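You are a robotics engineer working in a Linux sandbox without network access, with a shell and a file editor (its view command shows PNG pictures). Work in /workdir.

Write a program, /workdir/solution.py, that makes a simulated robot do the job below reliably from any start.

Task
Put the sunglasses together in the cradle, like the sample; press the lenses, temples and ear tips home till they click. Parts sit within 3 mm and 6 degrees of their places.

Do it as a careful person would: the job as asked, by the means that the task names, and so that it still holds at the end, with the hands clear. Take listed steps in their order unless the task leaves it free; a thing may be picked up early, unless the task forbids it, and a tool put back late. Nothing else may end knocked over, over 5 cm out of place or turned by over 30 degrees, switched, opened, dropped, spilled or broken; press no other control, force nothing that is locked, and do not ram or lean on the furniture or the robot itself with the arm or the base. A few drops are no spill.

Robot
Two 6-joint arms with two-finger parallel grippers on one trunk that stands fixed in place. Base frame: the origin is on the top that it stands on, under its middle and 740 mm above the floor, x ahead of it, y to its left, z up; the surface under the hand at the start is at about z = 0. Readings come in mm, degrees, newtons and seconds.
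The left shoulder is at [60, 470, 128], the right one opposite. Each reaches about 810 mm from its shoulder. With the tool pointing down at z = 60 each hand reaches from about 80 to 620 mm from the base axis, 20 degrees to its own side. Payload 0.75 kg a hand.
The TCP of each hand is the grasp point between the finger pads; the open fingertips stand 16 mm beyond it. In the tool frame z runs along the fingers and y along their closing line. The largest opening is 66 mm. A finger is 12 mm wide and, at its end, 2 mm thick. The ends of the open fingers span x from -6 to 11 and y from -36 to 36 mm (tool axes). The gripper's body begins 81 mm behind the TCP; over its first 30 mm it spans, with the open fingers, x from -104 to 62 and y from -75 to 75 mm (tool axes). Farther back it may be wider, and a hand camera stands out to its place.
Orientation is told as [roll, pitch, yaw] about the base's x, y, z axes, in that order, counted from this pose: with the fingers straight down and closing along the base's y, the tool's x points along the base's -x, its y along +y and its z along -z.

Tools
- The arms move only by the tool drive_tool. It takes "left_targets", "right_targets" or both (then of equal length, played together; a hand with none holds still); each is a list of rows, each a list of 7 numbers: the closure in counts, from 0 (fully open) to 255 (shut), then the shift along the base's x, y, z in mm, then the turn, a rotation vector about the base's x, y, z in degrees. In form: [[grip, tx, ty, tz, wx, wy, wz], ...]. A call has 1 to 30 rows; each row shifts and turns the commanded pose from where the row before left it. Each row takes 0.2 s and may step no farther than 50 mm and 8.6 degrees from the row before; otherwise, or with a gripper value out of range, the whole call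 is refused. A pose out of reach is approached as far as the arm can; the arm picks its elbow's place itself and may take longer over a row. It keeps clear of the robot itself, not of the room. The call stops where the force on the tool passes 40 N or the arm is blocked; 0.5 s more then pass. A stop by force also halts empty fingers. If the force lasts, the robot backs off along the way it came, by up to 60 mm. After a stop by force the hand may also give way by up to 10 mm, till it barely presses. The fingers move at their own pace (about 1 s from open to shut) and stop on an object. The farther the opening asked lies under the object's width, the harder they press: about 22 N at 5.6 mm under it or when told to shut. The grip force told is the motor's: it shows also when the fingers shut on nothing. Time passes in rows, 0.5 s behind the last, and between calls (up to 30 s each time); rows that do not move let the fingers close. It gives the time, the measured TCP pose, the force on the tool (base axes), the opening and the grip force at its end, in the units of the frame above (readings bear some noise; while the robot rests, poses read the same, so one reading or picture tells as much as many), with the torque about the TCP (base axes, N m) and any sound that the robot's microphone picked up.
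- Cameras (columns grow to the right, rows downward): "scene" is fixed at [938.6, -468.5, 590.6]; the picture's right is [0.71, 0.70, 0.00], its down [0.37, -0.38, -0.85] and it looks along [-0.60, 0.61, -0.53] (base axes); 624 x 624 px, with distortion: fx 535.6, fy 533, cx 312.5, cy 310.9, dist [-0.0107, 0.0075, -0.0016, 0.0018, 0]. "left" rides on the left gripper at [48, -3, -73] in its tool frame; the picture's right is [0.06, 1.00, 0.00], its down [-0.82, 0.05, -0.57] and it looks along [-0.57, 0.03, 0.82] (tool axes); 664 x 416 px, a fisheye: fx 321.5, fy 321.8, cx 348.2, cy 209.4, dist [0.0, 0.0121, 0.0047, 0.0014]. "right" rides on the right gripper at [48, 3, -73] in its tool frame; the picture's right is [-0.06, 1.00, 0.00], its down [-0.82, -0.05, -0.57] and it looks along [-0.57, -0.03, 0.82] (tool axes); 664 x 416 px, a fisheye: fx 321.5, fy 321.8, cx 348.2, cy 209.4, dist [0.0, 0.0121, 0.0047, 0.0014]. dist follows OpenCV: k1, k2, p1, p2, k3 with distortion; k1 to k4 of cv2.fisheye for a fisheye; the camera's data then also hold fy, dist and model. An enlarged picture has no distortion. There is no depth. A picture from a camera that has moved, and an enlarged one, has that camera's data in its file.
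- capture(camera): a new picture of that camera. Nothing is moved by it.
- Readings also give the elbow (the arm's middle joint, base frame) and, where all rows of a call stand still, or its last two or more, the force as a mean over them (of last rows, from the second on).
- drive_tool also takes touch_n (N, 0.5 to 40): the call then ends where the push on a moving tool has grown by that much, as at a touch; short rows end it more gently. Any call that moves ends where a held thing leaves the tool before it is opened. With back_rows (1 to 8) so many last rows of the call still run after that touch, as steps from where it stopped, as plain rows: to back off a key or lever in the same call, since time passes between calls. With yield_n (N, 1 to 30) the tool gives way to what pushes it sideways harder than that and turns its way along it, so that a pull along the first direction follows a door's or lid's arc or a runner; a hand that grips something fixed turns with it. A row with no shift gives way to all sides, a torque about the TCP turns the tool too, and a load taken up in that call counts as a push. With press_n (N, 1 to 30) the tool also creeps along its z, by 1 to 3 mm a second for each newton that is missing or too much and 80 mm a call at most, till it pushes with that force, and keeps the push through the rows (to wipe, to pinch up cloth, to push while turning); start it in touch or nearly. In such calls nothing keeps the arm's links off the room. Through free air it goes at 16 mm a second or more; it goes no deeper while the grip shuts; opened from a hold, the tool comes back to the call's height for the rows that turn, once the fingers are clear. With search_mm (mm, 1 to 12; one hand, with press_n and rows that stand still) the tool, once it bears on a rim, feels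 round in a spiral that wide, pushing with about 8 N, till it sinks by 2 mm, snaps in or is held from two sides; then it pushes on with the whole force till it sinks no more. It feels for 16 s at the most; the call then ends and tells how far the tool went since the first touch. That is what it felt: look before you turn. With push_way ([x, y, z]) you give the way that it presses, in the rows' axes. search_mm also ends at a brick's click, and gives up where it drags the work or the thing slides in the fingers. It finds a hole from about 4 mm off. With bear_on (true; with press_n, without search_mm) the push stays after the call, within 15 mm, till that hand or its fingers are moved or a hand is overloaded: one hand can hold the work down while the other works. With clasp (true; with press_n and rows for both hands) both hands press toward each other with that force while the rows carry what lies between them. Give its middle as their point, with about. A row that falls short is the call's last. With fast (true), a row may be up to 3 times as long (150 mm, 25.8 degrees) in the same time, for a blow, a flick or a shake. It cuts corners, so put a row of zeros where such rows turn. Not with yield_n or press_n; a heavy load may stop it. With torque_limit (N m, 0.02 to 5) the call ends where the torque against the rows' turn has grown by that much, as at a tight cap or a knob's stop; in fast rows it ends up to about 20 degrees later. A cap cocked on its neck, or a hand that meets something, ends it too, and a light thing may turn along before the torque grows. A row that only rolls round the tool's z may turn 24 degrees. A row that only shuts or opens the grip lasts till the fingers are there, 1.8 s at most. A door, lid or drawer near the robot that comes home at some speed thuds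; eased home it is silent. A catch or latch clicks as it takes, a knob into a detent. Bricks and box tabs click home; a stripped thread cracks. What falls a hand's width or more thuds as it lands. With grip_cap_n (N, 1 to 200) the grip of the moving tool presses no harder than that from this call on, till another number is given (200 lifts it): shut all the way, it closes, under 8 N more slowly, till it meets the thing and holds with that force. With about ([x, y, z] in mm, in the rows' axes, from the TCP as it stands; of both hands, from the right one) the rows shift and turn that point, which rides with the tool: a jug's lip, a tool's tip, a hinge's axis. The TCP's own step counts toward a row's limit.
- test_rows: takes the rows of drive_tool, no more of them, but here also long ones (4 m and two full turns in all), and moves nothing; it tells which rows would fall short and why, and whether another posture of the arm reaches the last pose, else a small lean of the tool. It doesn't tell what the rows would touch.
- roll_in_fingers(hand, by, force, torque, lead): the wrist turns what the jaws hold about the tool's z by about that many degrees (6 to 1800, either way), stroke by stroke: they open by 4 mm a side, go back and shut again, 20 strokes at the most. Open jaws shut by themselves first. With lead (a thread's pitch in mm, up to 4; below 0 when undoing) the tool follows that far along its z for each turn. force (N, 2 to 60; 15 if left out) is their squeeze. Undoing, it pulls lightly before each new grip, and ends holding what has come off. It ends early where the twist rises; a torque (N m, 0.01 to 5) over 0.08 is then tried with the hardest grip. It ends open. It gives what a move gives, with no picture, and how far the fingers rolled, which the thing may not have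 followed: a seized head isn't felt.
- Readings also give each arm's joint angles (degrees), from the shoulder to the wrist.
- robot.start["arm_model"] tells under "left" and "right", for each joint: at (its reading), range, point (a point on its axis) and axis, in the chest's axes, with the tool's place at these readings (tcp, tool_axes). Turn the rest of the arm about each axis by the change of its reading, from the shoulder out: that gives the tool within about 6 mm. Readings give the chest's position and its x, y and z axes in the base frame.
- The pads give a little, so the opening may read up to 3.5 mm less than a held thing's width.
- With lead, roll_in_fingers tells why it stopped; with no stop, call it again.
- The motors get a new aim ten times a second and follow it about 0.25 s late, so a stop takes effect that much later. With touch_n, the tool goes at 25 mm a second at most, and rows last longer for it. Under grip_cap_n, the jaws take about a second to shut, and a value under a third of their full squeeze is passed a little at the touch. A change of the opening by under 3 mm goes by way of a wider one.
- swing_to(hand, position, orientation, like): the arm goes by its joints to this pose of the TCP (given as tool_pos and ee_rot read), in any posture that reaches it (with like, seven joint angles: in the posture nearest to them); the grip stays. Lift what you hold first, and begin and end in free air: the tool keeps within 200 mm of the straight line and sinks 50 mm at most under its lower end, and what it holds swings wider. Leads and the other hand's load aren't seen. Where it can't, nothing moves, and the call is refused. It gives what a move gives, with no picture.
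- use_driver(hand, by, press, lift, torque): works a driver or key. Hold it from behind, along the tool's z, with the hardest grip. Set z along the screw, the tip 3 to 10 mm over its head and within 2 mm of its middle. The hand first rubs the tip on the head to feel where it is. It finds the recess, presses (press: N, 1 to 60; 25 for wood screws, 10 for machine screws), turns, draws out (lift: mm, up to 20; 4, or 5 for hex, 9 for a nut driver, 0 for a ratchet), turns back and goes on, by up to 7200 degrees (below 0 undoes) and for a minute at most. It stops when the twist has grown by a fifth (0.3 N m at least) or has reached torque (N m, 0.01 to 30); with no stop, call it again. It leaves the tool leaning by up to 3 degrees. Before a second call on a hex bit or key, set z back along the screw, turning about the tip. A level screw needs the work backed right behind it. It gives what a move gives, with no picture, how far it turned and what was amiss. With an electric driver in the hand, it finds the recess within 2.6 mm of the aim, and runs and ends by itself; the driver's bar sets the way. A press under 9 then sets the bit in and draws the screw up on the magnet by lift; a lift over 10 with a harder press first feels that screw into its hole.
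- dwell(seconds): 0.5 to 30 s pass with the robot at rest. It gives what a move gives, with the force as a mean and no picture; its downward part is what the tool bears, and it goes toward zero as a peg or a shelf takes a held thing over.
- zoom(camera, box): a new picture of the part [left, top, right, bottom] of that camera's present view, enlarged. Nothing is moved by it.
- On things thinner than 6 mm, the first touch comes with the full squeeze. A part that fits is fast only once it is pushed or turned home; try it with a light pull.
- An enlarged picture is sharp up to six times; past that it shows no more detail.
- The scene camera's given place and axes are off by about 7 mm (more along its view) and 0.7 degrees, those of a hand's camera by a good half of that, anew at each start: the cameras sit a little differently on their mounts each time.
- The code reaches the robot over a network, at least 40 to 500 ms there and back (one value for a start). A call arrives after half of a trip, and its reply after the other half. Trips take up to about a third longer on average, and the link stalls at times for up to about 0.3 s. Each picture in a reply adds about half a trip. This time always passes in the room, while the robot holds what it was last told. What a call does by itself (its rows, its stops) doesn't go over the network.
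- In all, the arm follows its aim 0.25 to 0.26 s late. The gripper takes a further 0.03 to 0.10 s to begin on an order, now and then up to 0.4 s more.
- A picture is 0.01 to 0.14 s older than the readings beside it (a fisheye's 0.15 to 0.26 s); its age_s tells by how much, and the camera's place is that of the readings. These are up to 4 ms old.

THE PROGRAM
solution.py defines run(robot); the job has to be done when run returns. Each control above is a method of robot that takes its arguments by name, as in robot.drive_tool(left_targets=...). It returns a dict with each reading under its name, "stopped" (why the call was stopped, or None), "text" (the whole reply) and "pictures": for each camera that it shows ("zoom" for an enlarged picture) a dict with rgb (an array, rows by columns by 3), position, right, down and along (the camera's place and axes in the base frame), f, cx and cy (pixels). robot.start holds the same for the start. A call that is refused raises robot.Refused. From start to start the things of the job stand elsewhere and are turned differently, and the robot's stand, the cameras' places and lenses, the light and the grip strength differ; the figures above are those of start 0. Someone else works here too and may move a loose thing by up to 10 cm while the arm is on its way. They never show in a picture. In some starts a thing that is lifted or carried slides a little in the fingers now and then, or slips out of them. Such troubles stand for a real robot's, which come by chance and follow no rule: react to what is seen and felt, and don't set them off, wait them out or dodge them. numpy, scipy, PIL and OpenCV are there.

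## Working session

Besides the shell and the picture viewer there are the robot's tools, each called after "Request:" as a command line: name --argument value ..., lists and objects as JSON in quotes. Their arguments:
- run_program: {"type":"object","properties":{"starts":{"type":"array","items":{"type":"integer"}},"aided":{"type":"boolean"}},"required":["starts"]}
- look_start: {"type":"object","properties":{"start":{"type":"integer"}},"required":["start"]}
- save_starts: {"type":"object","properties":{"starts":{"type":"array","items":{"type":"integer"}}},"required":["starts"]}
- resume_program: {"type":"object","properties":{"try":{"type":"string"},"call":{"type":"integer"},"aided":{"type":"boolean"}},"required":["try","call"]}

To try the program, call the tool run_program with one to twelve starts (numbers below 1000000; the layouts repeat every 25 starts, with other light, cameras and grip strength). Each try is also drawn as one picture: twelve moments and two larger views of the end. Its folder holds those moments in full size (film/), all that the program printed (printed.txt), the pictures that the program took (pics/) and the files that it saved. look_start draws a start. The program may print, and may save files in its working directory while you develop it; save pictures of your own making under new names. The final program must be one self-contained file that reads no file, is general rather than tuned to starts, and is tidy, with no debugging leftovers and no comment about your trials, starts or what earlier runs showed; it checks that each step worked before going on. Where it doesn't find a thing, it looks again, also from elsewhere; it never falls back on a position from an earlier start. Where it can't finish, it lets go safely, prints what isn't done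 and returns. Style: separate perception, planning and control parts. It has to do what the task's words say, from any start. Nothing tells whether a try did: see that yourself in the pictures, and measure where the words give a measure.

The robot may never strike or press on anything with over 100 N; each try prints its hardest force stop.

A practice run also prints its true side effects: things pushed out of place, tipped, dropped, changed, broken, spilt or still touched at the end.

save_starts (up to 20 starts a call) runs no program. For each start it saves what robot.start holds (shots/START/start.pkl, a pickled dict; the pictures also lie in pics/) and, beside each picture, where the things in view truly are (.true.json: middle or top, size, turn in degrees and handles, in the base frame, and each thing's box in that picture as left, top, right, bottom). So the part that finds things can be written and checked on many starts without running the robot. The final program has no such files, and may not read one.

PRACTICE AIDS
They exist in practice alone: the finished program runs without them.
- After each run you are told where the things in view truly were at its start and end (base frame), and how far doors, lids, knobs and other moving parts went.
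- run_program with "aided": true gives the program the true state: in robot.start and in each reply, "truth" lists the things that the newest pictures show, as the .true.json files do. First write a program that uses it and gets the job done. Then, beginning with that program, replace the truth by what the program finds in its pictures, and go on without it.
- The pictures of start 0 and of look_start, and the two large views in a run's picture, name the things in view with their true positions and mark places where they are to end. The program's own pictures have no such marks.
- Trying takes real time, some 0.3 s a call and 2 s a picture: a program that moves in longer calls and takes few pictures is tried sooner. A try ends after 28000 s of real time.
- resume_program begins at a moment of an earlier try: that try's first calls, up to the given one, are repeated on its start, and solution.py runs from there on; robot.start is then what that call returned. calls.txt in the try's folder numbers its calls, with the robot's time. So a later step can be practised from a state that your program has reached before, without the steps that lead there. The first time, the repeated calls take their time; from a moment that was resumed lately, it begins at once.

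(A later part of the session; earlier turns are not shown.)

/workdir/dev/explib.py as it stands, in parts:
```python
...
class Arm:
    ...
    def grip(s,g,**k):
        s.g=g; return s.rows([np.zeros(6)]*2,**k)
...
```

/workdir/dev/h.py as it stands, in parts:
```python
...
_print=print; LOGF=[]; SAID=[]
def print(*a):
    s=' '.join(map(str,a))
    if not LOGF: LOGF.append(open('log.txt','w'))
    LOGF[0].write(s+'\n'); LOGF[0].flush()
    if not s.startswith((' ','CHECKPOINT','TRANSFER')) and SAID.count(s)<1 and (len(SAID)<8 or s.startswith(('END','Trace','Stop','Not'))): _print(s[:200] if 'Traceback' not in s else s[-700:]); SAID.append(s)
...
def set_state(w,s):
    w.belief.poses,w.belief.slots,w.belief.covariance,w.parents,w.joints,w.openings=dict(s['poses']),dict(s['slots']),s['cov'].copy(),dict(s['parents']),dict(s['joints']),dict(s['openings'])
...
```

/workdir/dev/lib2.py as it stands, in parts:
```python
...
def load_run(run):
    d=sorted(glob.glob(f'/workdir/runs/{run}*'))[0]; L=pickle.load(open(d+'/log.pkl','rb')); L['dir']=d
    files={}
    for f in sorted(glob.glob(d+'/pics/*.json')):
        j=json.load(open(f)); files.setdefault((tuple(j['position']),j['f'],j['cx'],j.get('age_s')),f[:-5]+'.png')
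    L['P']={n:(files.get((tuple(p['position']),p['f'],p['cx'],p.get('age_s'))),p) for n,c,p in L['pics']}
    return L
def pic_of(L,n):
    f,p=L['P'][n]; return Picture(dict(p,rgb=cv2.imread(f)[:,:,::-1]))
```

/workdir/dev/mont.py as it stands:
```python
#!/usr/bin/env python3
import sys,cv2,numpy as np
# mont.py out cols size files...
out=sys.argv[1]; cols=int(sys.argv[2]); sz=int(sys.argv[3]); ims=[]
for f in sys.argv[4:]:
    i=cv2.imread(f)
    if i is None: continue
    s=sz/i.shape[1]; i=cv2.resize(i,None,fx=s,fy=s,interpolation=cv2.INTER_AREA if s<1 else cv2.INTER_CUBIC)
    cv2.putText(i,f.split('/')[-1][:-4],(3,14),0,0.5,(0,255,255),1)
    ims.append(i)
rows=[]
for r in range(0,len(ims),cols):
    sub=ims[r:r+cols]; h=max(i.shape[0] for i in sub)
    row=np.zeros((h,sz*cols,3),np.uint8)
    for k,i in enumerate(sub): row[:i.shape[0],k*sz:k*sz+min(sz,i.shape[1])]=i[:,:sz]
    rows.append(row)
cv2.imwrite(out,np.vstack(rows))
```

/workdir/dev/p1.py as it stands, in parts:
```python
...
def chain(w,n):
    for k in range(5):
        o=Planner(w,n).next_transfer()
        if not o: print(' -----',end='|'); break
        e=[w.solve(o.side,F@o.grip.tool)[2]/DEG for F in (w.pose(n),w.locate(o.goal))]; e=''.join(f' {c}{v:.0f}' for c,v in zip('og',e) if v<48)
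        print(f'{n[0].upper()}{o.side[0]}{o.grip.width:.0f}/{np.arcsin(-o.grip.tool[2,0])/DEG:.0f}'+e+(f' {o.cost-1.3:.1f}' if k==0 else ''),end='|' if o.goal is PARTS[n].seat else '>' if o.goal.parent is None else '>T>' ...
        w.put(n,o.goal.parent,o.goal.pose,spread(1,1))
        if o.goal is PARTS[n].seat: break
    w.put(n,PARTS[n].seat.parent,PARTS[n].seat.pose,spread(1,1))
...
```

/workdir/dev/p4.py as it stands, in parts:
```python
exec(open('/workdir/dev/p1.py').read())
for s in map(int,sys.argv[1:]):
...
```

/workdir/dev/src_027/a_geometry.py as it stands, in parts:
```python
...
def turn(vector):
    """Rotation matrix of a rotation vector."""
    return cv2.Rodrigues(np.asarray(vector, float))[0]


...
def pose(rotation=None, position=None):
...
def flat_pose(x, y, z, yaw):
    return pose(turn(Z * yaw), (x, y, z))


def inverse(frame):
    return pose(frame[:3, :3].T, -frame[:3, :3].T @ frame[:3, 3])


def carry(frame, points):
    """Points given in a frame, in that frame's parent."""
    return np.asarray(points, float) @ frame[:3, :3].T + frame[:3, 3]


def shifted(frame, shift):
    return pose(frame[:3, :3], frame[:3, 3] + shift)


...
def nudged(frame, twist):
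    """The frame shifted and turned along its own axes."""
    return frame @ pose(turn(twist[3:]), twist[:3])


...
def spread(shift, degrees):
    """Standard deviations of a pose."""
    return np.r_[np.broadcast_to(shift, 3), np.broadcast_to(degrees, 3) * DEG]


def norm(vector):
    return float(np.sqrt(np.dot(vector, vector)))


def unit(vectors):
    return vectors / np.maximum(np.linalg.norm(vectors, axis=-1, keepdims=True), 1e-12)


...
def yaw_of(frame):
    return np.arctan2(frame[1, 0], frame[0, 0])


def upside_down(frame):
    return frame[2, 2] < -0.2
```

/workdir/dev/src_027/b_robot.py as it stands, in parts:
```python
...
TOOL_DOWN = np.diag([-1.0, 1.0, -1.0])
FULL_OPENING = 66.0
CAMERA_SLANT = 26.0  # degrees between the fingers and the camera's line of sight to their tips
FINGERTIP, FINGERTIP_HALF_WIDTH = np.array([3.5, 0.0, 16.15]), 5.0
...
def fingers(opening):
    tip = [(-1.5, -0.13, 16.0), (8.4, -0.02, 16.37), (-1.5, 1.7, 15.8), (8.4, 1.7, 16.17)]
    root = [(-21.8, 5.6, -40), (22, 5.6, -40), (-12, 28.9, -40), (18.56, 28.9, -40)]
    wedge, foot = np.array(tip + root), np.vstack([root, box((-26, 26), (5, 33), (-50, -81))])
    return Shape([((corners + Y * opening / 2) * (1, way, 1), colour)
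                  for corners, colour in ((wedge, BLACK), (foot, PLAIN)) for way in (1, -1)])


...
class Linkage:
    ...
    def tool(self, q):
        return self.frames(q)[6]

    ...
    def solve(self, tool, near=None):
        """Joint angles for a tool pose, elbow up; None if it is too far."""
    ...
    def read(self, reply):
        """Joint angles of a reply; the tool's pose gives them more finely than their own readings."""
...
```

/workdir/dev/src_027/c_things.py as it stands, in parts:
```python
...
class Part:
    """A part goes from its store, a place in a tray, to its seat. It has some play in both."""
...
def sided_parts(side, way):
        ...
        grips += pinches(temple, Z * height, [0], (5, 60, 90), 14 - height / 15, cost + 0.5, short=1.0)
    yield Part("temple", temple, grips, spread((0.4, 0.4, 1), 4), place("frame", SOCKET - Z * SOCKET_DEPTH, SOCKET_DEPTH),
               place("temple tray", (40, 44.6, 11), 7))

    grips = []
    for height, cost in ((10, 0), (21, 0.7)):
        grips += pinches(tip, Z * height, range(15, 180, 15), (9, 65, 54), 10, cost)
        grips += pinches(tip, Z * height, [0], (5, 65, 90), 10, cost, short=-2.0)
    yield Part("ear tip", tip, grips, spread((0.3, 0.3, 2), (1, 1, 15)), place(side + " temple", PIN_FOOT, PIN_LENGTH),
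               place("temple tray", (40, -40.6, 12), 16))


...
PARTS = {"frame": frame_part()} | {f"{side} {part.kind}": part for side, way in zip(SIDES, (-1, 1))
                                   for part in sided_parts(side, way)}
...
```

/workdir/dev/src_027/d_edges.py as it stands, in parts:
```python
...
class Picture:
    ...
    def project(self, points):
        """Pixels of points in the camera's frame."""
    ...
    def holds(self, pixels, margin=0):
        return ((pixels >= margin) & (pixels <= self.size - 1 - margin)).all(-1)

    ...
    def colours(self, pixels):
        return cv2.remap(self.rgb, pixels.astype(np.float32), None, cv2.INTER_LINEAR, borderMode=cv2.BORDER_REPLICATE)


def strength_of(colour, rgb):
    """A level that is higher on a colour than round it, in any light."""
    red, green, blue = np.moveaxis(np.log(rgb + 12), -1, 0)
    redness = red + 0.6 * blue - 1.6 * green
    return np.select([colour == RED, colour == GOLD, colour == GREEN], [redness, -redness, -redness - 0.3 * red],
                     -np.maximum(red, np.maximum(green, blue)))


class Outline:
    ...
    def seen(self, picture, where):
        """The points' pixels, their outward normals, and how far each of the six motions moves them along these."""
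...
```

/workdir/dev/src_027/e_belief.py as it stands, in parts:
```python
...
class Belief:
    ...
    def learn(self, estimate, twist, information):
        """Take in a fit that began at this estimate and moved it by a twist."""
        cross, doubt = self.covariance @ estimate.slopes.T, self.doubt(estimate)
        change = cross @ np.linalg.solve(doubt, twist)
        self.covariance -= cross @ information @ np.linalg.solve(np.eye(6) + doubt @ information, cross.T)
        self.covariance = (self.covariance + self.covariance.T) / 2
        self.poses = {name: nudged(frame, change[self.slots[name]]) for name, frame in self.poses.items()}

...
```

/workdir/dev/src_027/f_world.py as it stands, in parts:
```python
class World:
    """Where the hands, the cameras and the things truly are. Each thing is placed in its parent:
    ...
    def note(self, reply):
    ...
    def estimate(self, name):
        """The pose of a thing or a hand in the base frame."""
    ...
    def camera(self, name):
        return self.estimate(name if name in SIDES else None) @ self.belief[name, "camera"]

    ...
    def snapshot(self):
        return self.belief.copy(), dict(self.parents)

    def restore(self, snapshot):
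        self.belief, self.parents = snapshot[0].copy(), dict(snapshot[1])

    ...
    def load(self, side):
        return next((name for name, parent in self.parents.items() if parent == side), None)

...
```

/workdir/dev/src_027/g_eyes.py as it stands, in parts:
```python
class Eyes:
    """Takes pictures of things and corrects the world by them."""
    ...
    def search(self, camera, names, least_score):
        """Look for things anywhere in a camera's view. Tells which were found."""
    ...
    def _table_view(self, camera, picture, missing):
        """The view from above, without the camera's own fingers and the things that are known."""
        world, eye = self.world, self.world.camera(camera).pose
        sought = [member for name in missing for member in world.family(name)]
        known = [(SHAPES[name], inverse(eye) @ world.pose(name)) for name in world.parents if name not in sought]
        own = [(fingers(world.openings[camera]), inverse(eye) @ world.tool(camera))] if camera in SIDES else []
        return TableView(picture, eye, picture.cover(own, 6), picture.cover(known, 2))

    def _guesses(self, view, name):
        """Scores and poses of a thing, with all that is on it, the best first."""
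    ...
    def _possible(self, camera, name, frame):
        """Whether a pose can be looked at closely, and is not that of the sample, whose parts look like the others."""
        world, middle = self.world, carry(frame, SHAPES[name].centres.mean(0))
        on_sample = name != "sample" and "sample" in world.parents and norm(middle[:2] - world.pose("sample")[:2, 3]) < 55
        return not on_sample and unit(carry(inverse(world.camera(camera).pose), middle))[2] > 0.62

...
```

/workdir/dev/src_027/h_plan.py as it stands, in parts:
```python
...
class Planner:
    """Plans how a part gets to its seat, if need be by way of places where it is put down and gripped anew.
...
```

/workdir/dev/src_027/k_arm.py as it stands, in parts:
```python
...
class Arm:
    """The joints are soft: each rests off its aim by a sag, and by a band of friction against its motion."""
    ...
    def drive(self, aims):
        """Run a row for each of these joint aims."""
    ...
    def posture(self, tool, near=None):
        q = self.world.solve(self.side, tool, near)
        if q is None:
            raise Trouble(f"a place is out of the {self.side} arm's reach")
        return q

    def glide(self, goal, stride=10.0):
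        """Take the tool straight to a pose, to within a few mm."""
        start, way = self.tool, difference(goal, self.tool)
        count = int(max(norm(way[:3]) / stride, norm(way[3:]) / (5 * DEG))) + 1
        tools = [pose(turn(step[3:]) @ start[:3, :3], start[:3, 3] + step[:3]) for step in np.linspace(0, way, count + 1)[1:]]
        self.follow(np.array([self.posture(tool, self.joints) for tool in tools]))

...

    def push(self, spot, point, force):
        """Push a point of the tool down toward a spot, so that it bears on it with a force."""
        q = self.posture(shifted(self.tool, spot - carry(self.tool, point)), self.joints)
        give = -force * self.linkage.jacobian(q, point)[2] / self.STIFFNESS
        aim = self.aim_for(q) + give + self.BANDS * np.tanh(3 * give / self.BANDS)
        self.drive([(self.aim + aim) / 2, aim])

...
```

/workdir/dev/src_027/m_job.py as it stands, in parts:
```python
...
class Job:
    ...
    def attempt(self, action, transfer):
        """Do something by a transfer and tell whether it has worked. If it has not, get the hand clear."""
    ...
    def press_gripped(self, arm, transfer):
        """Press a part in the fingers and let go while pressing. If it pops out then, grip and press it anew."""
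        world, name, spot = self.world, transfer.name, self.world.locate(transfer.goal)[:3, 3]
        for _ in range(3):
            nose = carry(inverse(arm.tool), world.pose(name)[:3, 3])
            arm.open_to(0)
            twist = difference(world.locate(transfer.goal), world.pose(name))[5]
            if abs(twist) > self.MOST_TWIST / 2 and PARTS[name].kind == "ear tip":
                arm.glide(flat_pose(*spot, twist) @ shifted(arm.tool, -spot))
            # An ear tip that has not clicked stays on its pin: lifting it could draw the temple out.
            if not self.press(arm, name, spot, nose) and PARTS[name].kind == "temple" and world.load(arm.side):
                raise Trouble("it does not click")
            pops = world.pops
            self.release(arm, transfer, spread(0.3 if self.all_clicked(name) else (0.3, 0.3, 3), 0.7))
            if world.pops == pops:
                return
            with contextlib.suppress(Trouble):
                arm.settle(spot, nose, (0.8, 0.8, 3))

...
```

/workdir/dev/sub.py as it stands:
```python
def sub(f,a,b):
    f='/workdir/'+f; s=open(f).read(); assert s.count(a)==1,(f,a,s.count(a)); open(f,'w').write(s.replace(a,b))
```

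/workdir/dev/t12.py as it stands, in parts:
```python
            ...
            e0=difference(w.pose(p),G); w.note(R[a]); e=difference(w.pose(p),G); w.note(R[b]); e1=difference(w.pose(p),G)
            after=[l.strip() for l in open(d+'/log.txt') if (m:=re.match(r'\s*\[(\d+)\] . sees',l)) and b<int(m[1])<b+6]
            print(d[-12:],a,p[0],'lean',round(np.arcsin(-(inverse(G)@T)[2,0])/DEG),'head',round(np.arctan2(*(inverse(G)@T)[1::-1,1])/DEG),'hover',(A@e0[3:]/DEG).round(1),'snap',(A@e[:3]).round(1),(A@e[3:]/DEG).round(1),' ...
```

```bash
cd /workdir && python3 - <<'EOF'
exec(open('dev/sub.py').read())
sub('src/b_robot.py','CAMERA_SLANT = 26.0','HAND_CAMERA = np.array([48.0, 0.0, -73.0])\nCAMERA_SLANT = 26.0')
sub('src/c_things.py','''    yield Part("ear tip"''','''    for grip in grips:
        # Seen from its side, the hook does not show how it is turned in the fingers.
        grip.cost += 3 * unit(tip.centres[2] - carry(grip.tool, HAND_CAMERA))[0] ** 8
    yield Part("ear tip"''')
sub('src/k_arm.py','''    def push(self, spot, point, force):
        """Push a point of the tool down toward a spot, so that it bears on it with a force."""
        q = self.posture(shifted(self.tool, spot - carry(self.tool, point)), self.joints)
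''','''    def push(self, spot, point, force, twist=0.0):
        """Push a point of the tool down toward a spot, so that it bears on it with a force, and turn the tool about it."""
        q = self.posture(flat_pose(*spot, twist) @ shifted(self.tool, -carry(self.tool, point)), self.joints)
''')
sub('src/k_arm.py','self.drive([(self.aim + aim) / 2, aim])','self.drive(np.linspace(self.aim, aim, 3 + int(abs(twist) / (2 * DEG)))[1:])')
sub('src/m_job.py','''                arm.glide(flat_pose(*spot, twist) @ shifted(arm.tool, -spot))
''','''                arm.push(spot, nose, 4)
                arm.push(spot, nose, 4, twist)
''')
sub('dev/p1.py',"""/DEG:.0f}'+e+""","""/DEG:.0f}'+(f'h{np.arctan2(*o.grip.tool[1::-1,1])/DEG:.0f}' if 'ear' in n else '')+e+""")
EOF
python3 dev/p1.py 2 6 7 8 11 17 23 | sed 's/.*|\(.*|.*|.*\)$/\1/'
cat > dev/x30.py <<'EOF'
CK='/workdir/runs/028_start133/ck_306.pkl'
def main(j):
    L=pickle.load(open('/workdir/runs/028_start133/log.pkl','rb')); w=j.world; arm=j.arms['left']; name='left ear tip'
    box=[a for n,k,a,r in L['log'] if n==342][0]
    def truth(s): _print(s,[(x['name'][-6:],x['centre'],x['yaw']) for x in j.robot.zoom(**box)['truth'] if x['name'] in('ear tip','left temple','sunglasses frame') and x['centre'][1]<100],w.clicks,w.pops)
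    T=None
    for n,k,a,r in L['log']:
        if n>344: break
        if k=='swing_to' and a['hand']=='left': T=pose(Rotation.from_euler('xyz',a['orientation'],degrees=True).as_matrix()@TOOL_DOWN,a['position'])
        if k=='drive_tool' and 'left_targets' in a:
            for row in a['left_targets']: T=pose(turn(np.array(row[4:])*DEG)@T[:3,:3],T[:3,3]+row[1:4])
            if n>332: last=j.robot.drive_tool(**a)
    set_state(w,[s for s in L['studies'] if s['n']==347][0]['state']); w.note(last); w.clicks=5; arm.aim=arm.linkage.solve(T,arm.joints); arm.closure=150
    j.mounted.append(name); truth('before')
    _push=Arm.push
    def push(a,*x): _push(a,*x); truth(f'push {x[2:]}')
    Arm.push=push
    G=[g for g in PARTS[name].grips if abs(np.arcsin(-g.tool[2,0])/DEG-35)<.1 and g.tool[1,1]>.99][0]
    t=Planner(w,name).search([], [PARTS[name].seat]); t.grip=G
    j.attempt(j.press_again,t); truth('end'); _print(yaw_of(w.belief.poses[name])/DEG)
EOF
dev/build.sh dev/x30.py
```

```text
Ll10/27h-45 1.1|Rl10/-0h15 0.4|3s
Lr10/-0h-0 0.5|Rr10/45h120 2.8|5s
Ll10/-0h15 0.5|Rl10/36h60 2.7|6s
Rl10/-45h-75 4.0|Ll10/27h165 1.2|4s
Rl10/27h-165 1.2|Ll10/45h-120 3.1|5s
Rr10/36h45 1.7|Lr10/-0h15 0.4|4s
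Rr10/18h165 1.2|Lr10/9h-165 0.6|7s
```

Request:
resume_program --try "028_start133" --call 332 --aided true

```text
start 133: the program ran to its end; ended at 424 s after 33 calls; force stops 0; side effects: none; picture: runs/030_start133/film.png
truly, at the start (base frame, mm): frame cradle middle [466.0, -26.0, 11.0], turned -73.0 degrees; sunglasses frame middle [401.0, -335.0, 14.0], turned 91.0 degrees; left tinted lens middle [326.0, -309.0, 19.0], turned 91.0 degrees; right tinted lens middle [328.0, -398.0, 19.0], turned 91.0 degrees; left temple middle [336.0, 184.0, 62.0], turned 118.0 degrees; right temple middle [299.0, 254.0, 62.0], turned 118.0 degrees; ear tip middle [418.0, 226.0, 41.0], turned 118.0 degrees; ear tip middle [381.0, 297.0, 41.0], turned 118.0 degrees; job tray middle [357.0, 240.0, 14.0], turned 118.0 degrees; job tray middle [283.0, -355.0, 8.0], turned 91.0 degrees; mounted sample middle [61.0, -186.0, 90.0], turned 52.0 degrees
truly, at the end (base frame, mm): frame cradle middle [466.0, -26.0, 11.0], turned -73.0 degrees; sunglasses frame middle [467.0, -25.0, 21.0], turned -72.0 degrees; left tinted lens middle [456.0, 8.0, 19.0], turned -72.0 degrees; right tinted lens middle [478.0, -58.0, 19.0], turned -72.0 degrees; left temple middle [456.0, 42.0, 71.0], turned -73.0 degrees; right temple middle [498.0, -87.0, 71.0], turned -72.0 degrees; ear tip middle [450.0, 38.0, 134.0], turned -74.0 degrees; ear tip middle [383.0, 296.0, 41.0], turned 117.0 degrees; job tray middle [359.0, 239.0, 14.0], turned 117.0 degrees; job tray middle [283.0, -355.0, 8.0], turned 91.0 degrees; mounted sample middle [61.0, -186.0, 90.0], turned 52.0 degrees
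before [(' frame', [466.0, -25.0, 21.0], -73.0), ('temple', [456.0, 43.0, 71.0], -73.0), ('ar tip', [450.0, 40.0, 134.0], -85.0)] 5 0
push (4,) [(' frame', [466.0, -25.0, 21.0], -72.0), ('temple', [456.0, 42.0, 71.0], -73.0), ('ar tip', [450.0, 39.0, 134.0], -84.0)] 6 1
push (4, np.float64(0.1892808147574582)) [(' frame', [467.0, -25.0, 21.0], -72.0), ('temple', [456.0, 42.0, 71.0], -73.0), ('ar tip', [451.0, 38.0, 134.0], -74.0)] 6 1
push (2,) [(' frame', [467.0, -25.0, 21.0], -72.0), ('temple', [456.0, 42.0, 71.0], -73.0), ('ar tip', [450.0, 38.0, 134.0], -74.0)] 6 1
end [(' frame', [467.0, -25.0, 21.0], -72.0), ('temple', [456.0, 42.0, 71.0], -73.0), ('ar tip', [450.0, 38.0, 134.0], -74.0)] 6 1
-0.4955945122124964
END mounted 6 clicks 6 pops 1 calls 339 real 46 cpu 1
```

```bash
cd /workdir && for f in runs/0{19,2[0-8]}*/log.txt; do grep -H -E "left the tool|slipped|has slid|not seen|DROPPED|thud" $f | cut -c6-150 | sed 's/\/log.txt//' | grep -v "EXTRA.*left the tool"; done; ls runs | wc -l; ls runs | tr '\n' ' '
```

```text
021_start5:left ear tip: it has slid in the fingers
021_start5:  [408] EXTRA ['heard: pop, thud, thud'] None
021_start6:right lens: it has slid in the fingers
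021_start7:right temple: the left arm stopped: stopped in row 1 (left hand): the held thing left the tool; the commanded pose is now the 
022_start109:right temple: it has slid in the fingers
022_start109:right temple: the right temple is not seen where it was
022_start109:left temple: the left temple is not seen where it was
022_start109:left temple: the left temple is not seen where it was
022_start109:left temple: the left temple is not seen where it was
022_start109:left temple: the left temple is not seen where it was
022_start109:left temple: the left temple is not seen where it was
022_start109:left temple: the left temple is not seen where it was
022_start109:left temple: the left temple is not seen where it was
022_start109:left temple: the left temple is not seen where it was
022_start109:left temple: the left temple is not seen where it was
022_start109:left temple: the left temple is not seen where it was
022_start109:left temple: the left temple is not seen where it was
022_start109:left temple: the left temple is not seen where it was
022_start109:left temple: the left temple is not seen where it was
022_start109:left temple: the left temple is not seen where it was
022_start109:left temple: the left temple is not seen where it was
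022_start109:left temple: the left temple is not seen where it was
022_start109:left temple: the left temple is not seen where it was
022_start109:left temple: the left temple is not seen where it was
022_start109:left temple: the left temple is not seen where it was
022_start109:left temple: the left temple is not seen where it was
022_start109:left temple: the left temple is not seen where it was
022_start109:left temple: the left temple is not seen where it was
022_start109:left temple: the left temple is not seen where it was
022_start109:left temple: the left temple is not seen where it was
022_start109:left temple: the left temple is not seen where it was
022_start109:left temple: the left temple is not seen where it was
022_start109:left temple: the left temple is not seen where it was
022_start109:left temple: the left temple is not seen where it was
022_start109:left temple: the left temple is not seen where it was
022_start109:left temple: the left temple is not seen where it was
022_start109:left temple: the left temple is not seen where it was
022_start109:left temple: the left temple is not seen where it was
022_start109:left temple: the left temple is not seen where it was
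022_start109:left temple: the left temple is not seen where it was
022_start109:left temple: the left temple is not seen where it was
022_start109:left temple: the left temple is not seen where it was
022_start109:left temple: the left temple is not seen where it was
022_start109:left temple: the left temple is not seen where it was
022_start109:left temple: the left temple is not seen where it was
022_start110:frame: the frame is not seen where it was
022_start111:left temple: the frame is not seen where it was
022_start111:left temple: the frame is not seen where it was
022_start111:left temple: it has slid in the fingers
022_start111:left temple: the frame is not seen where it was
022_start111:left temple: the frame is not seen where it was
022_start111:left temple: the frame is not seen where it was
022_start111:left temple: the frame is not seen where it was
022_start111:left temple: the frame is not seen where it was
022_start111:left temple: the frame is not seen where it was
022_start111:left temple: it has slid in the fingers
022_start111:left temple: the frame is not seen where it was
022_start111:left temple: the frame is not seen where it was
022_start111:left temple: the frame is not seen where it was
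022_start111:left temple: it has slid in the fingers
022_start111:left temple: the frame is not seen where it was
022_start111:left temple: the frame is not seen where it was
022_start111:left temple: the frame is not seen where it was
022_start111:left temple: it has slid in the fingers
022_start111:left temple: it has slid in the fingers
022_start111:left temple: it has slid in the fingers
022_start111:left temple: it has slid in the fingers
022_start111:left temple: the left arm stopped: stopped in row 1 (left hand): the held thing left the tool; the commanded pose is now the
022_start111:left temple: the left temple is not seen where it was
022_start111:left temple: the left arm stopped: stopped in row 7 (left hand): the held thing left the tool; the commanded pose is now the
022_start111:left temple: it has slid in the fingers
022_start111:left temple: the frame is not seen where it was
022_start111:left temple: the frame is not seen where it was
022_start113:right lens: it has slid in the fingers
022_start113:right temple: it has slid in the fingers
022_start113:left temple: it has slid in the fingers
022_start113:left temple: it has slid in the fingers
022_start113:left temple: the left temple is not seen where it was
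022_start116:left temple: the frame is not seen where it was
022_start117:right ear tip: the right ear tip is not seen where it was
022_start118:frame: it has slid in the fingers
022_start118:right lens: it has slid in the fingers
022_start118:right temple: it has slid in the fingers
022_start118:right temple: it has slid in the fingers
022_start121:right temple: the frame is not seen where it was
022_start121:right temple: the frame is not seen where it was
022_start121:right temple: the frame is not seen where it was
022_start121:right temple: the frame is not seen where it was
022_start121:right temple: it has slid in the fingers
022_start121:right temple: the left arm stopped: stopped in row 9 (left hand): the held thing left the tool; the commanded pose is now th
022_start121:right temple: it has slid in the fingers
022_start121:right temple: it has slid in the fingers
022_start121:right temple: it has slid in the fingers
022_start121:right temple: it has slid in the fingers
022_start121:right temple: it has slid in the fingers
022_start121:right temple: it has slid in the fingers
022_start121:right temple: it has slid in the fingers
022_start121:right temple: it has slid in the fingers
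022_start121:right temple: it has slid in the fingers
022_start121:right temple: it has slid in the fingers
022_start121:  [753] EXTRA ['heard: thud'] None
022_start121:right temple: the right temple is not seen where it was
022_start121:right temple: it has slid in the fingers
022_start121:right temple: it has slid in the fingers
022_start121:right temple: it has slid in the fingers
022_start121:right temple: it has slid in the fingers
022_start121:right temple: it has slid in the fingers
022_start121:right temple: the right temple is not seen where it was
022_start121:right temple: the right temple is not seen where it was
022_start121:right temple: the right temple is not seen where it was
022_start121:right temple: the right temple is not seen where it was
022_start121:right temple: the right temple is not seen where it was
022_start121:right temple: the right temple is not seen where it was
022_start7:frame: it has slipped out of the fingers
022_start7:right lens: the frame is not seen where it was
022_start7:right lens: it has slid in the fingers
022_start7:right lens: the right lens is not seen where it was
023_start111:frame: it has slid in the fingers
023_start111:left ear tip: the left temple is not seen where it was
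023_start111:  [364] EXTRA ['heard: thud'] None
024_start111:left lens: it has slid in the fingers
024_start116:right lens: the frame is not seen where it was
027_start102:DROPPED frame [ -94. -300.   68.] 0.0
027_start102:DROPPED right lens [ 126. -180.  100.] 0.0
027_start102:right lens: the right lens is not seen where it was
027_start102:right lens: it has slid in the fingers
027_start114:DROPPED frame [ 244. -109.   76.] 0.0
027_start114:DROPPED right temple [307. 228.  82.] 3.9
027_start114:right temple: it has slid in the fingers
027_start115:DROPPED frame [346. -81.  85.] 0.0
027_start115:DROPPED left ear tip [386. 221.  83.] 0.0
027_start120:DROPPED right lens [146. -26.  83.] 0.0
027_start120:right lens: the right lens is not seen where it was
027_start120:DROPPED left temple [ 78. 127. 103.] 0.0
027_start122:right lens: the right arm stopped: stopped in row 8 (right hand): the held thing left the tool; the commanded pose is now th
027_start122:DROPPED right temple [ 68. 264.  81.] 4.3
027_start122:right temple: it has slid in the fingers
027_start122:right temple: it has slid in the fingers
027_start122:  [300] EXTRA ['heard: thud, thud, thud'] None
027_start122:DROPPED left ear tip [233. -82. 182.] 0.0
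027_start122:left ear tip: the left ear tip is not seen where it was
027_start124:frame: the frame is not seen where it was
027_start124:DROPPED left lens [ 169. -142.   82.] 0.0
027_start124:left lens: the left lens is not seen where it was
027_start124:left lens: it is not seen how it lies in the fingers
027_start124:left lens: it has slid in the fingers
027_start124:left lens: the left lens is not seen where it was
027_start124:left lens: the left lens is not seen where it was
027_start124:left lens: the left lens is not seen where it was
027_start124:left lens: the left lens is not seen where it was
027_start124:left lens: the left lens is not seen where it was
027_start124:left lens: the left lens is not seen where it was
027_start124:left lens: the left lens is not seen where it was
027_start124:left lens: the left lens is not seen where it was
027_start124:left lens: the left lens is not seen where it was
027_start124:left lens: the left lens is not seen where it was
027_start124:left lens: the left lens is not seen where it was
027_start124:left lens: the left lens is not seen where it was
027_start124:left lens: the left lens is not seen where it was
027_start124:left lens: the left lens is not seen where it was
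027_start124:left lens: the left lens is not seen where it was
027_start124:left lens: the left lens is not seen where it was
027_start124:left lens: the left lens is not seen where it was
027_start124:left lens: the left lens is not seen where it was
027_start124:left lens: the left lens is not seen where it was
027_start124:left lens: the left lens is not seen where it was
028_start116:left lens: it has slipped out of the fingers
028_start116:left lens: the right arm stopped: stopped in row 15 (right hand): the held thing left the tool; the commanded pose is now th
028_start116:right ear tip: it has slid in the fingers
028_start130:frame: the frame is not seen where it was
028_start130:frame: it has slid in the fingers
028_start133:right temple: it has slid in the fingers
028_start133:right temple: it has slid in the fingers
76
003_start19 004_start19 005_start19 006_start19 007_start19 008_start19 008_start4 008_start6 009_start19 010_start19 011_start19 012_start19 013_start19 014_start19 015_start19 016_start19 017_start19 018_start1 018_start12 018_start3 018_start4 019_start1 020_start0 020_start1 020_start10 020_start11 020_start13 020_start14 020_start2 020_start3 020_start5 020_start6 020_start7 020_start9 021_start0 021_start1 021_start3 021_start5 021_start6 021_start7 022_start108 022_start109 022_start110 022_start111 022_start113 022_start116 022_start117 022_start118 022_start121 022_start123 022_start5 022_start7 023_start109 023_start111 023_start113 023_start121 024_start107 024_start111 024_start116 024_start117 025_start111 026_start111 027_start102 027_start114 027_start115 027_start120 027_start122 027_start124 028_start116 028_start130 028_start133 028_start138 028_start146 028_start148 029_start133 030_start133 grep: runs/019*/log.txt: No such file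 or directory
```

```bash
cd /workdir && grep -v settle runs/028_start116/log.txt | awk '/TRANSFER (left|right) lens/{f=1} /TRANSFER .* temple/{f=0} f' | cut -c1-190 | head -90
```

```text
TRANSFER left lens right 37.2 -12 2.97 frame move
  [102] r sees left lens 0.88 n185 [-0.97 -0.87 -0.05] [-0.   0.1 -0.2] tr 1.31
  [106] r sees left lens 0.94 n258 [ 0.2   0.09 -0.18] [-0.   0.1  0. ] tr 0.27
   crept [ 1.1  0.8 -0.2]
   width 35.6
  [112] r sees left lens 0.01! n148 [ 0.   -0.12  0.  ] [ 0.  -0.  -0.1] tr 0.13
left lens: it has slipped out of the fingers
  [113] EXTRA ['stopped in row 1 (right hand): the held thing left the tool; the commanded pose is now the measured one'] stopped in row 1 (right hand): the held thing left the tool; the com
CHECKPOINT  116 t 125.5
  [121] r sees left lens 0.01! n182 [-0.   -0.02  0.05] [-0. -0. -0.] tr 0.04
  [121] r sees left lens 0.06! n184 [ 4.06 -6.93  5.72] [-0.1 -1.1 -1.2] tr 9.60
  [121] r sees left lens 0.30! n181 [15.52 -5.69  2.95] [-0.5  0.6  6.3] tr 17.06
  [126] r confirm lens tray False score 0.88 0.99 0.99 0.46 0.45 0.43 10 [ 360. -348.    0.] 84 0
  [131] r confirm lens tray True score 0.84 0.99 0.99 0.48 0.47 0.32 8 [ 358. -357.   -0.] 86 0
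  [134] r sees left lens 0.01! n183 [-0.03 -0.38  0.45] [-0.  -0.  -0.2] tr 0.54
  [134] r sees left lens 0.07! n183 [ 4.33 -6.41  4.58] [ 1.1 -0.8 -1.3] tr 8.86
  [134] r sees left lens 0.30! n182 [15.52 -4.5   2.87] [-1.4  0.4  6.6] tr 16.59
  [139] r confirm left lens True score 0.98 0.97 0.96 0.40 0.37 0.33 32 [ 416. -297.   10.] 96 25
TRANSFER left lens right 37.2 -12 2.98 frame move
  [143] r sees left lens 0.96 n178 [-0.81  0.78  1.35] [ 0.1  0.1 -0.1] tr 1.49
  [147] r sees left lens 0.96 n255 [-0.05 -0.03  0.18] [ 0.1 -0.  -0. ] tr 0.12
   crept [0.3 0.2 0.1]
   width 35.5
  [153] r sees left lens 0.96 n198 [ 0.83 -0.59  0.05] [-0.7 -0.7 -1. ] tr 1.15
  [154] EXTRA ['stopped in row 15 (right hand): the held thing left the tool; the commanded pose is now the measured one'] stopped in row 15 (right hand): the held thing left the tool; the c
left lens: the right arm stopped: stopped in row 15 (right hand): the held thing left the tool; the commanded pose is now the measured one
CHECKPOINT  158 t 177.6
  [165] r confirm left lens True score 1.00 0.83 0.83 0.83 0.66 0.62 31 [ 431. -227.    1.] 157 1
TRANSFER left lens right 37.2 12 3.04 frame move
  [169] r sees left lens 0.95 n172 [-0.34 -0.05 -0.88] [-0.3  0.9 -0.1] tr 1.05
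  [173] r sees left lens 0.95 n250 [ 0.21 -0.12 -0.07] [0.1 0.1 0. ] tr 0.24
   crept [ 0.9 -0.2  0.3]
   width 35.5
  [179] r sees left lens 0.97 n196 [ 0.11 -0.12  0.08] [ 0.  -0.  -0.4] tr 0.24
  [182] r load left lens True  | 0.97 | 0.97 2 [ 0.06 -0.   -0.01] [-0.  0. -0.] 35.5 sd 0.4
  [184] r sees frame 0.98 n257 [-0.41  0.05  0.52] [ 0.  0. -0.] tr 0.26
  [187] r sees frame 0.90 n389 [-0.32 -0.02  0.04] [-0.1  0.   0.1] tr 0.32
   lower (0, 0) [-0.17  0.24  1.31]
   press 2 [-0.08  0.57  1.31]
  [201] EXTRA ['heard: snap'] None
   press 4 [-0.38  0.24  0.18]
  [207] r sees frame 0.96 n364 [0.05 1.05 0.14] [-0.   0.1 -1.8] tr 3.31
CHECKPOINT  207 t 232.8
TRANSFER right lens right 49.8 20 4.18 frame move
  [211] r sees right lens 0.93 n178 [0.06 0.45 0.38] [-0.2  0.2  0. ] tr 0.65
  [215] r sees right lens 0.93 n224 [-0.23  0.04 -0.02] [-0.1  0.1  0. ] tr 0.23
   crept [ 0.6  0.8 -0.3]
   width 47.9
  [222] r sees right lens 0.92 n187 [1.23 0.36 0.74] [ 0.4  0.5 -3.1] tr 2.31
  [225] r load right lens True  | 0.85 | 0.85 2 [-0.   -0.    0.21] [0.2 1.2 0. ] 47.9 sd 0.6
  [227] r sees frame 0.81 n247 [-0.14 -0.02 -0.05] [-0.1  0.1 -0. ] tr 0.19
  [230] r sees frame 0.67 n253 [ 0.01 -0.2   0.03] [-0.2 -0.  -0.1] tr 0.22
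  [230] r sees frame 0.67 n260 [-0.03 -0.27  0.12] [-0.4 -0.  -0.1] tr 0.25
  [230] r sees frame 0.68 n264 [-0.01 -0.22  0.07] [-0.3 -0.  -0.1] tr 0.23
   lower (0, 0) [1.02 0.6  6.39]
   lower (0, 0) [ 0.55 -0.04  5.77]
   lower (0, 0) [0.84 0.52 2.6 ]
   press 2 [-1.46 -0.79  1.4 ]
  [251] EXTRA ['heard: snap'] None
   press 4 [-1.69 -0.88  0.63]
  [257] r sees frame 0.88 n213 [ 0.54 -0.81  0.04] [-0.  -0.   0.1] tr 0.93
CHECKPOINT  257 t 284.7
```

```bash
cd /workdir && grep -E "confirm (left|right) (lens|temple|ear)" runs/02[478]*/log.txt | cut -c6-150 | sed 's/\/log.txt//' | head -40
```

```text
027_start102:  [210] r confirm right lens True score 1.00 0.91 0.88 0.31 0.28 0.39 0.26 [ 106. -254.    7.] 79 11
027_start102:  [224] r confirm right lens True score 1.00 0.98 0.35 0.30 0.26 0.99 0.39 [ 107. -252.    9.] 78 10
027_start120:  [159] r confirm right lens True score 1.00 0.41 0.69 0.26 0.21 0.28 0.67 [ 163. -101.    9.] 137 11
027_start120:  [170] r confirm right lens True score 1.00 0.49 0.19 0.31 0.40 0.76 0.23 [ 164. -101.    1.] 136 3
027_start120:  [404] l confirm left temple True score 0.94 0.95 0.77 0.44 0.49 [ 63. 183.  20.] -91 102
027_start120:  [412] l confirm left temple True score 0.97 0.48 0.49 0.85 0.92 0.16 0.98 0.49 0.52 [ 63. 182.  20.] -78 104
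027_start120:  [420] l confirm left temple True score 0.97 0.89 0.98 0.48 0.51 0.39 0.40 0.13 0.17 [ 63. 183.  25.] -85 105
027_start122:  [162] r confirm right lens True score 1.00 0.95 0.34 0.22 0.22 0.21 0.23 [ 109. -290.    5.] 84 1
027_start122:  [321] r confirm left ear tip True score 1.00 0.60 0.47 0.48 0.66 0.63 0.59 [501. 588.  10.] 100 84
027_start122:  [361] l confirm left ear tip False score 0.87 0.28 0.30 0.19 0.33 0.14 [248. 211.  10.] 114 90
027_start122:  [369] l confirm left ear tip False score 0.78 0.11 0.28 0.25 0.28 0.43 [219. -13.  10.] -18 90
027_start122:  [374] l confirm left ear tip False score 1.00 0.31 0.39 0.38 0.48 0.40 0.20 0.20 0.23 0.34 0.29 0.19 0.28 [ 465. -494.   1
027_start122:  [379] l confirm left ear tip True score 0.82 0.32 0.73 [-163.   29.   12.] -96 80
027_start122:  [387] l confirm left ear tip False score 0.89 0.34 0.33 0.29 0.33 [-159. -602.   10.] -30 90
027_start122:  [392] l confirm left ear tip False score 1.00 0.28 0.30 0.14 0.42 0.41 0.20 0.23 0.31 0.37 0.19 0.26 0.36 [  28. -380.   1
027_start122:  [397] l confirm left ear tip False score 0.91 0.33 0.41 0.17 0.31 0.23 0.28 0.22 0.16 0.12 0.00 0.36 [40. 23. 10.] -48 90
027_start122:  [402] l confirm left ear tip False score 0.90 0.26 0.33 0.25 0.16 0.25 0.26 0.27 0.00 0.40 0.00 0.00 0.00 [40. 20. 10.] -4
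027_start122:  [407] l confirm left ear tip False score 0.87 0.17 0.26 0.18 0.12 0.23 0.08 0.39 0.22 [ -51. -307.   10.] -90 90
027_start122:  [409] l confirm left ear tip False score 0.82 0.29 0.32 0.23 [ 1. 18. 10.] 36 90
027_start122:  [415] r confirm left ear tip False score 1.00 0.33 0.24 0.31 0.17 0.23 0.34 0.31 [352. 295.  10.] -114 90
027_start122:  [420] r confirm left ear tip True score 0.95 0.23 0.39 0.14 0.62 0.72 0.26 [177. -73.  24.] -96 92
027_start122:  [444] r confirm left ear tip False score 1.00 0.14 0.24 0.21 0.18 0.10 0.29 0.26 0.28 0.15 [500. 441.  10.] -108 90
027_start122:  [446] r confirm left ear tip False score 0.98 0.18 [303. 326.  10.] -126 90
027_start122:  [451] r confirm left ear tip False score 1.00 0.32 0.14 0.14 0.22 0.30 0.16 0.21 [445. 373.  10.] -114 90
027_start122:  [453] r confirm left ear tip False score 1.00 0.54 0.57 0.16 [372. 577.  10.] 18 90
027_start122:  [458] r confirm left ear tip False score 1.00 0.62 0.58 0.53 0.62 0.55 0.55 0.55 0.58 0.59 0.54 [543. 551.  10.] 162 90
027_start122:  [460] r confirm left ear tip False score 1.00 0.21 0.61 [348. 522.  10.] -120 90
027_start122:  [466] l confirm left ear tip False score 1.00 0.38 0.38 0.35 0.38 [  56. -370.   10.] 12 90
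027_start122:  [468] l confirm left ear tip False score 1.00 0.33 0.51 0.37 0.31 0.41 0.45 0.27 0.25 [ 407. -574.   10.] 12 90
027_start122:  [473] l confirm left ear tip False score 1.00 0.37 0.39 0.39 0.43 0.20 0.19 0.28 0.47 [ 441. -560.   10.] 18 90
027_start122:  [475] l confirm left ear tip False score 1.00 0.50 [-37. -28.  10.] -84 90
027_start122:  [480] l confirm left ear tip False score 1.00 0.39 0.41 0.45 0.37 [ 112. -370.   10.] -12 90
027_start122:  [482] l confirm left ear tip False score 0.99 0.37 0.32 0.29 0.29 [ 481. -586.   10.] -12 90
027_start122:  [487] l confirm left ear tip False score 1.00 0.33 0.42 0.44 0.41 [ 370. -576.   10.] 0 90
027_start122:  [489] l confirm left ear tip False score 1.00 0.22 0.36 0.45 0.38 0.29 0.39 0.19 0.26 [  32. -373.   10.] 12 90
027_start122:  [494] l confirm left ear tip False score 1.00 0.28 0.42 0.40 0.10 [  45. -377.   10.] 18 90
027_start122:  [496] l confirm left ear tip False score 1.00 0.45 0.34 0.39 0.34 0.24 0.41 0.39 0.29 [ 437. -549.   10.] 0 90
027_start122:  [502] r confirm left ear tip False score 1.00 0.13 0.13 0.23 0.09 [530. 437.  10.] 42 90
027_start122:  [504] r confirm left ear tip True score 1.00 0.48 0.58 0.55 0.70 0.71 0.26 0.46 [457. 580.  16.] 155 97
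027_start122:  [522] l confirm left ear tip False score 0.70 0.24 0.24 0.14 0.15 0.15 [241. 585.  10.] 0 90
```

```bash
cd /workdir && grep -E "confirm (left|right) lens" runs/027_start124/log.txt runs/024_start116/log.txt| cut -c6-150 | sed 's/\/log.txt//' | head -12; python3 dev/mont.py /tmp/m.jpg 4 400 runs/027_start120/ov_0{159,170}.jpg runs/028_start116/ov_0{139,165}.jpg $(for n in $(grep -E "confirm left lens" runs/027_start124/log.txt | head -4 | sed 's/ *\[\([0-9]*\)\].*/\1/'); do printf "runs/027_start124/ov_%04d.jpg " $n; done)
```

```text
027_start124:  [156] r confirm left lens True score 1.00 0.74 0.38 0.36 0.51 0.35 0.71 [ 189. -158.   10.] -171 10
027_start124:  [186] r confirm left lens True score 1.00 0.66 0.40 0.61 0.42 [ 191. -139.    7.] -167 11
027_start124:  [222] r confirm left lens False score 1.00 0.47 0.56 0.47 0.42 0.35 0.38 [ 129. -267.    5.] 78 0
027_start124:  [227] r confirm left lens False score 0.99 0.65 0.36 0.20 0.29 0.22 0.23 [ 207. -108.    5.] -174 0
027_start124:  [232] r confirm left lens False score 1.00 0.41 0.38 0.38 0.40 0.47 0.54 [ 207. -111.    5.] 36 0
027_start124:  [237] r confirm left lens False score 0.99 0.44 0.31 0.36 [ 207. -108.    5.] 36 0
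027_start124:  [239] r confirm left lens False score 0.98 0.55 0.12 0.49 [ 129. -258.    5.] 108 0
027_start124:  [244] r confirm left lens False score 1.00 0.60 0.46 0.52 0.46 0.41 0.33 [ 129. -264.    5.] 90 0
027_start124:  [250] l confirm left lens True score 1.00 0.78 0.43 0.75 0.45 0.34 [ 129. -263.    6.] 95 5
027_start124:  [354] r confirm left lens False score 1.00 0.61 0.39 0.39 0.38 0.22 0.47 [ 207. -108.    5.] -174 0
027_start124:  [359] r confirm left lens False score 0.97 0.23 0.00 0.59 0.27 0.44 [ 210. -105.    5.] 144 0
027_start124:  [361] r confirm left lens False score 0.91 0.18 [558. 447.   5.] -120 0
```

View /tmp/m.jpg

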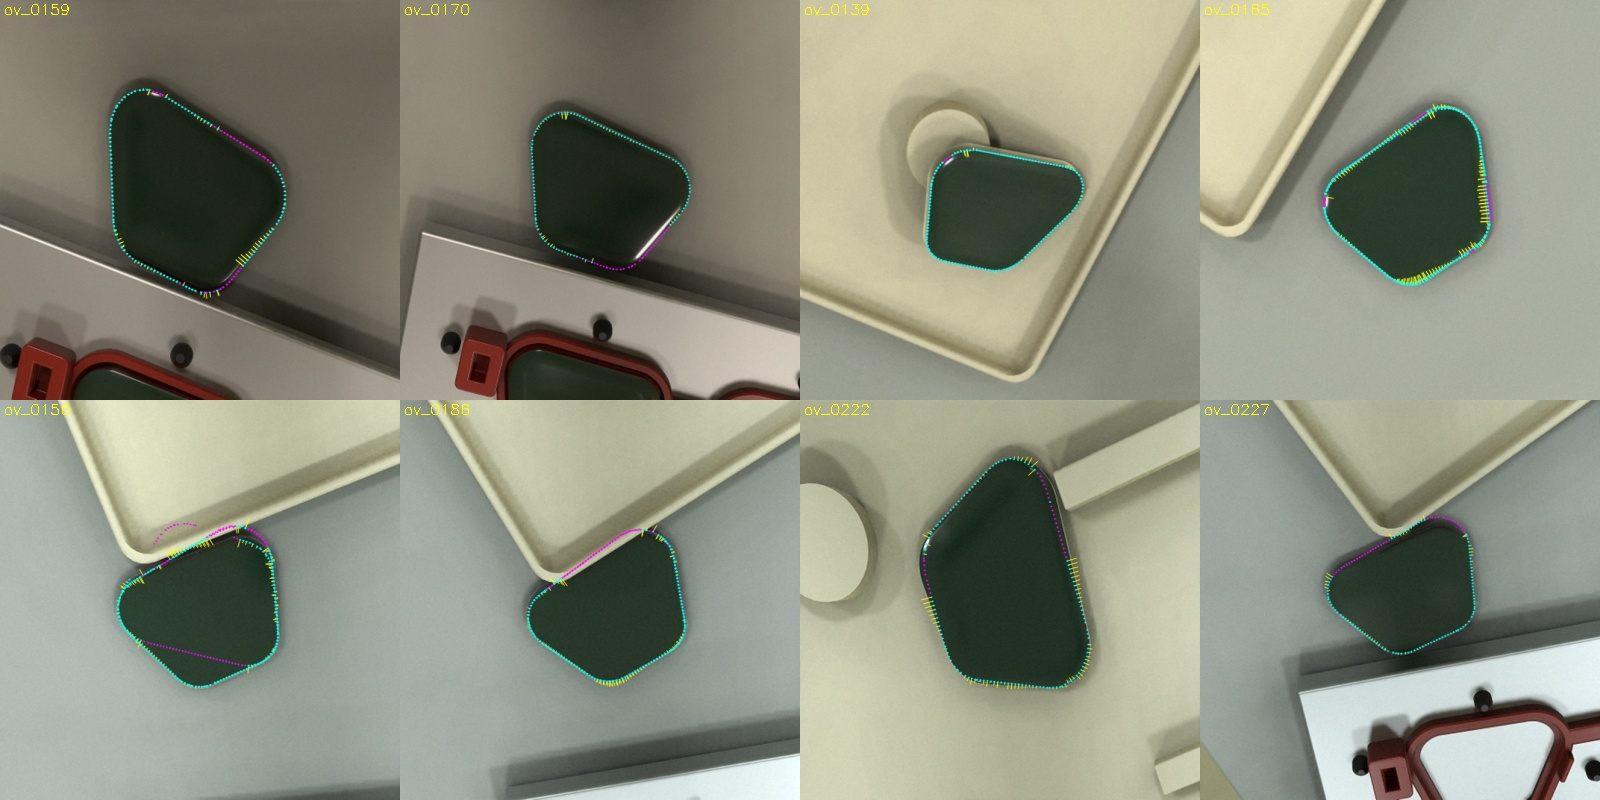

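```bash
cd /workdir && grep -n "def height_at" -A8 src/a_shape.py; cat > dev/t14.py <<'EOF'
exec(open('/workdir/dev/lib2.py').read())
ims=[]; LL={}
for a in sys.argv[1:]:
    run,n,name=a.split(':'); n=int(n); L=LL[run]=LL.get(run) or load_run(run); w=World(L['start'])
    S=[s for s in L['studies'] if s.get('search') and s['n']<n][-1]; set_state(w,S['state']); cam=S['camera']
    class R: start=L['start']
    e=Eyes(R,w); pic=pic_of(L,n); t0=time.time()
    view=e._table_view(cam,pic_of(L,S['n']),[name]); G=[g for g in e._guesses(view,name) if e._possible(cam,name,g[1])]
    eye=w.camera(cam).pose; G=[g for g in G if pic.holds(pic.project(carry(inverse(eye),g[1][:3,3])),150)]; before=w.snapshot(); out={}
    for flat in (0,1):
      for sc,F in G:
        w.restore(before); w.lay(name,F)
        est=w.camera(cam).inverse()@w.estimate(name)@pose(F[:3,:3].T)
        w.belief.learn(est,np.zeros(6),np.diag(spread((7,7,20),(20,20,6))**-2))
        if flat: w.belief.learn(w.estimate(name)@pose(F[:3,:3].T),np.r_[0,0,-5,0,0,0],np.diag(spread((1e3,1e3,.5),(1,1,1e3))**-2))
        f=e.fit(cam,pic,name); F2=w.pose(name)
        U,nn,sl=f.outline.seen(pic,nudged(f.guess,f.twist)); s=np.linalg.norm(sl[:,:3],axis=1)[:,None]
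        lv=[strength_of(f.outline.colours,pic.colours((U+nn*s*d)[None])[0]) for d in (-1.5,1.5)]
        rough=((lv[0]-lv[1])>.16).mean()
        out.setdefault((flat,upside_down(F)),[]).append((round(float(f.support),2),round(float(rough),2),round(yaw_of(F2)/DEG),round(np.arccos(abs(F2[2,2]))/DEG),round(F2[2,3])))
    print(a[8:],*[f"{'flat' if k[0] else 'free'}{'F' if k[1] else 'U'}{max(v,key=lambda x:x[0]+x[1])}" for k,v in sorted(out.items())],f'{time.time()-t0:.0f}s')
EOF
python3 dev/t14.py 027_start120:{159,170}:"right lens" 028_start116:{139,165}:"left lens" 027_start102:{210,224}:"right lens" 027_start122:162:"right lens" 027_start124:{156,186,227,232,237,354,359}:"left lens"
```

```text
46:    def height_at(self, point):
47-        """The body's top at a point's x and y; minus infinity beside it."""
48-        eye = np.r_[point[:2], self.points[:, 2].max() + 1]
49-        return eye[2] - self.hits(eye, -Z[None])[2].min(initial=np.inf)
50-
51-    def hits(self, eye, rays):
52-        """The rays that meet a solid, that solid, and how far from the eye."""
53-        offsets = self.centres - eye
54-        ray, solid = np.nonzero((offsets ** 2).sum(1) - (rays @ offsets.T) ** 2 < self.radii ** 2)
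t120:159:right lens freeU(0.68, 0.98, 137, 12, 10) freeF(0.37, 0.86, -48, 0, 10) flatU(0.59, 0.99, 136, 0, 0) flatF(0.49, 0.73, 90, 0, 5) 6s
t120:170:right lens freeU(0.75, 0.75, 136, 3, 0) freeF(0.56, 0.72, -41, 7, 7) flatU(0.75, 0.75, 136, 1, 0) flatF(0.57, 0.76, -41, 1, 5) 6s
t116:139:left lens freeU(0.97, 1.0, 96, 25, 10) freeF(0.34, 0.69, -72, 0, 10) flatU(0.34, 0.63, 78, 0, 0) flatF(0.32, 0.56, -108, 0, 5) 6s
t116:165:left lens freeU(0.83, 1.0, 157, 1, 1) freeF(0.62, 0.99, -28, 23, 13) flatU(0.83, 1.0, 157, 0, 0) flatF(0.52, 0.88, -26, 0, 5) 6s
t102:210:right lens freeU(0.91, 0.99, 79, 11, 7) freeF(0.7, 0.99, -96, 25, 22) flatU(0.76, 0.99, 79, 0, 0) flatF(0.41, 0.95, -102, 0, 5) 6s
t102:224:right lens freeU(1.0, 0.79, 78, 10, 10) freeF(0.68, 0.82, -92, 17, 13) flatU(0.68, 0.79, 78, 0, 0) flatF(0.49, 0.75, -84, 0, 5) 6s
t122:162:right lens freeU(0.97, 0.98, 84, 1, 4) freeF(0.58, 0.99, -92, 2, 10) flatU(0.97, 0.99, 84, 0, 0) flatF(0.56, 0.98, -92, 0, 5) 5s
t124:156:left lens freeU(0.73, 0.99, -171, 10, 9) freeF(0.9, 1.0, -4, 0, 2) flatU(0.64, 0.97, -172, 1, 0) flatF(0.8, 1.0, -3, 0, 5) 5s
t124:186:left lens freeU(0.63, 0.88, -167, 12, 6) freeF(0.71, 0.93, 2, 2, 1) flatU(0.55, 0.79, -167, 2, 0) flatF(0.53, 0.88, 1, 0, 5) 4s
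t124:227:left lens freeU(0.67, 0.94, -172, 6, 5) freeF(0.62, 0.94, -4, 6, 7) flatU(0.63, 0.92, -172, 2, 0) flatF(0.65, 0.86, -6, 0, 5) 4s
t124:232:left lens freeU(0.64, 0.99, -178, 12, 6) freeF(0.75, 1.0, -6, 2, 1) flatU(0.53, 0.88, -173, 0, 0) flatF(0.64, 0.98, -5, 0, 5) 5s
t124:237:left lens freeU(0.63, 0.99, -172, 4, 8) freeF(0.5, 0.95, -6, 3, 7) flatU(0.5, 0.97, -174, 0, 0) flatF(0.55, 0.94, -4, 2, 5) 3s
t124:354:left lens freeU(0.63, 0.98, -179, 22, 5) freeF(0.77, 0.98, -5, 6, 1) flatU(0.37, 0.94, -174, 0, 0) flatF(0.47, 0.99, -6, 0, 5) 5s
t124:359:left lens freeU(0.61, 0.9, -180, 18, 8) freeF(0.74, 0.96, -5, 1, 2) flatU(0.5, 0.86, -174, 1, 0) flatF(0.66, 0.96, -6, 0, 5) 3s
```

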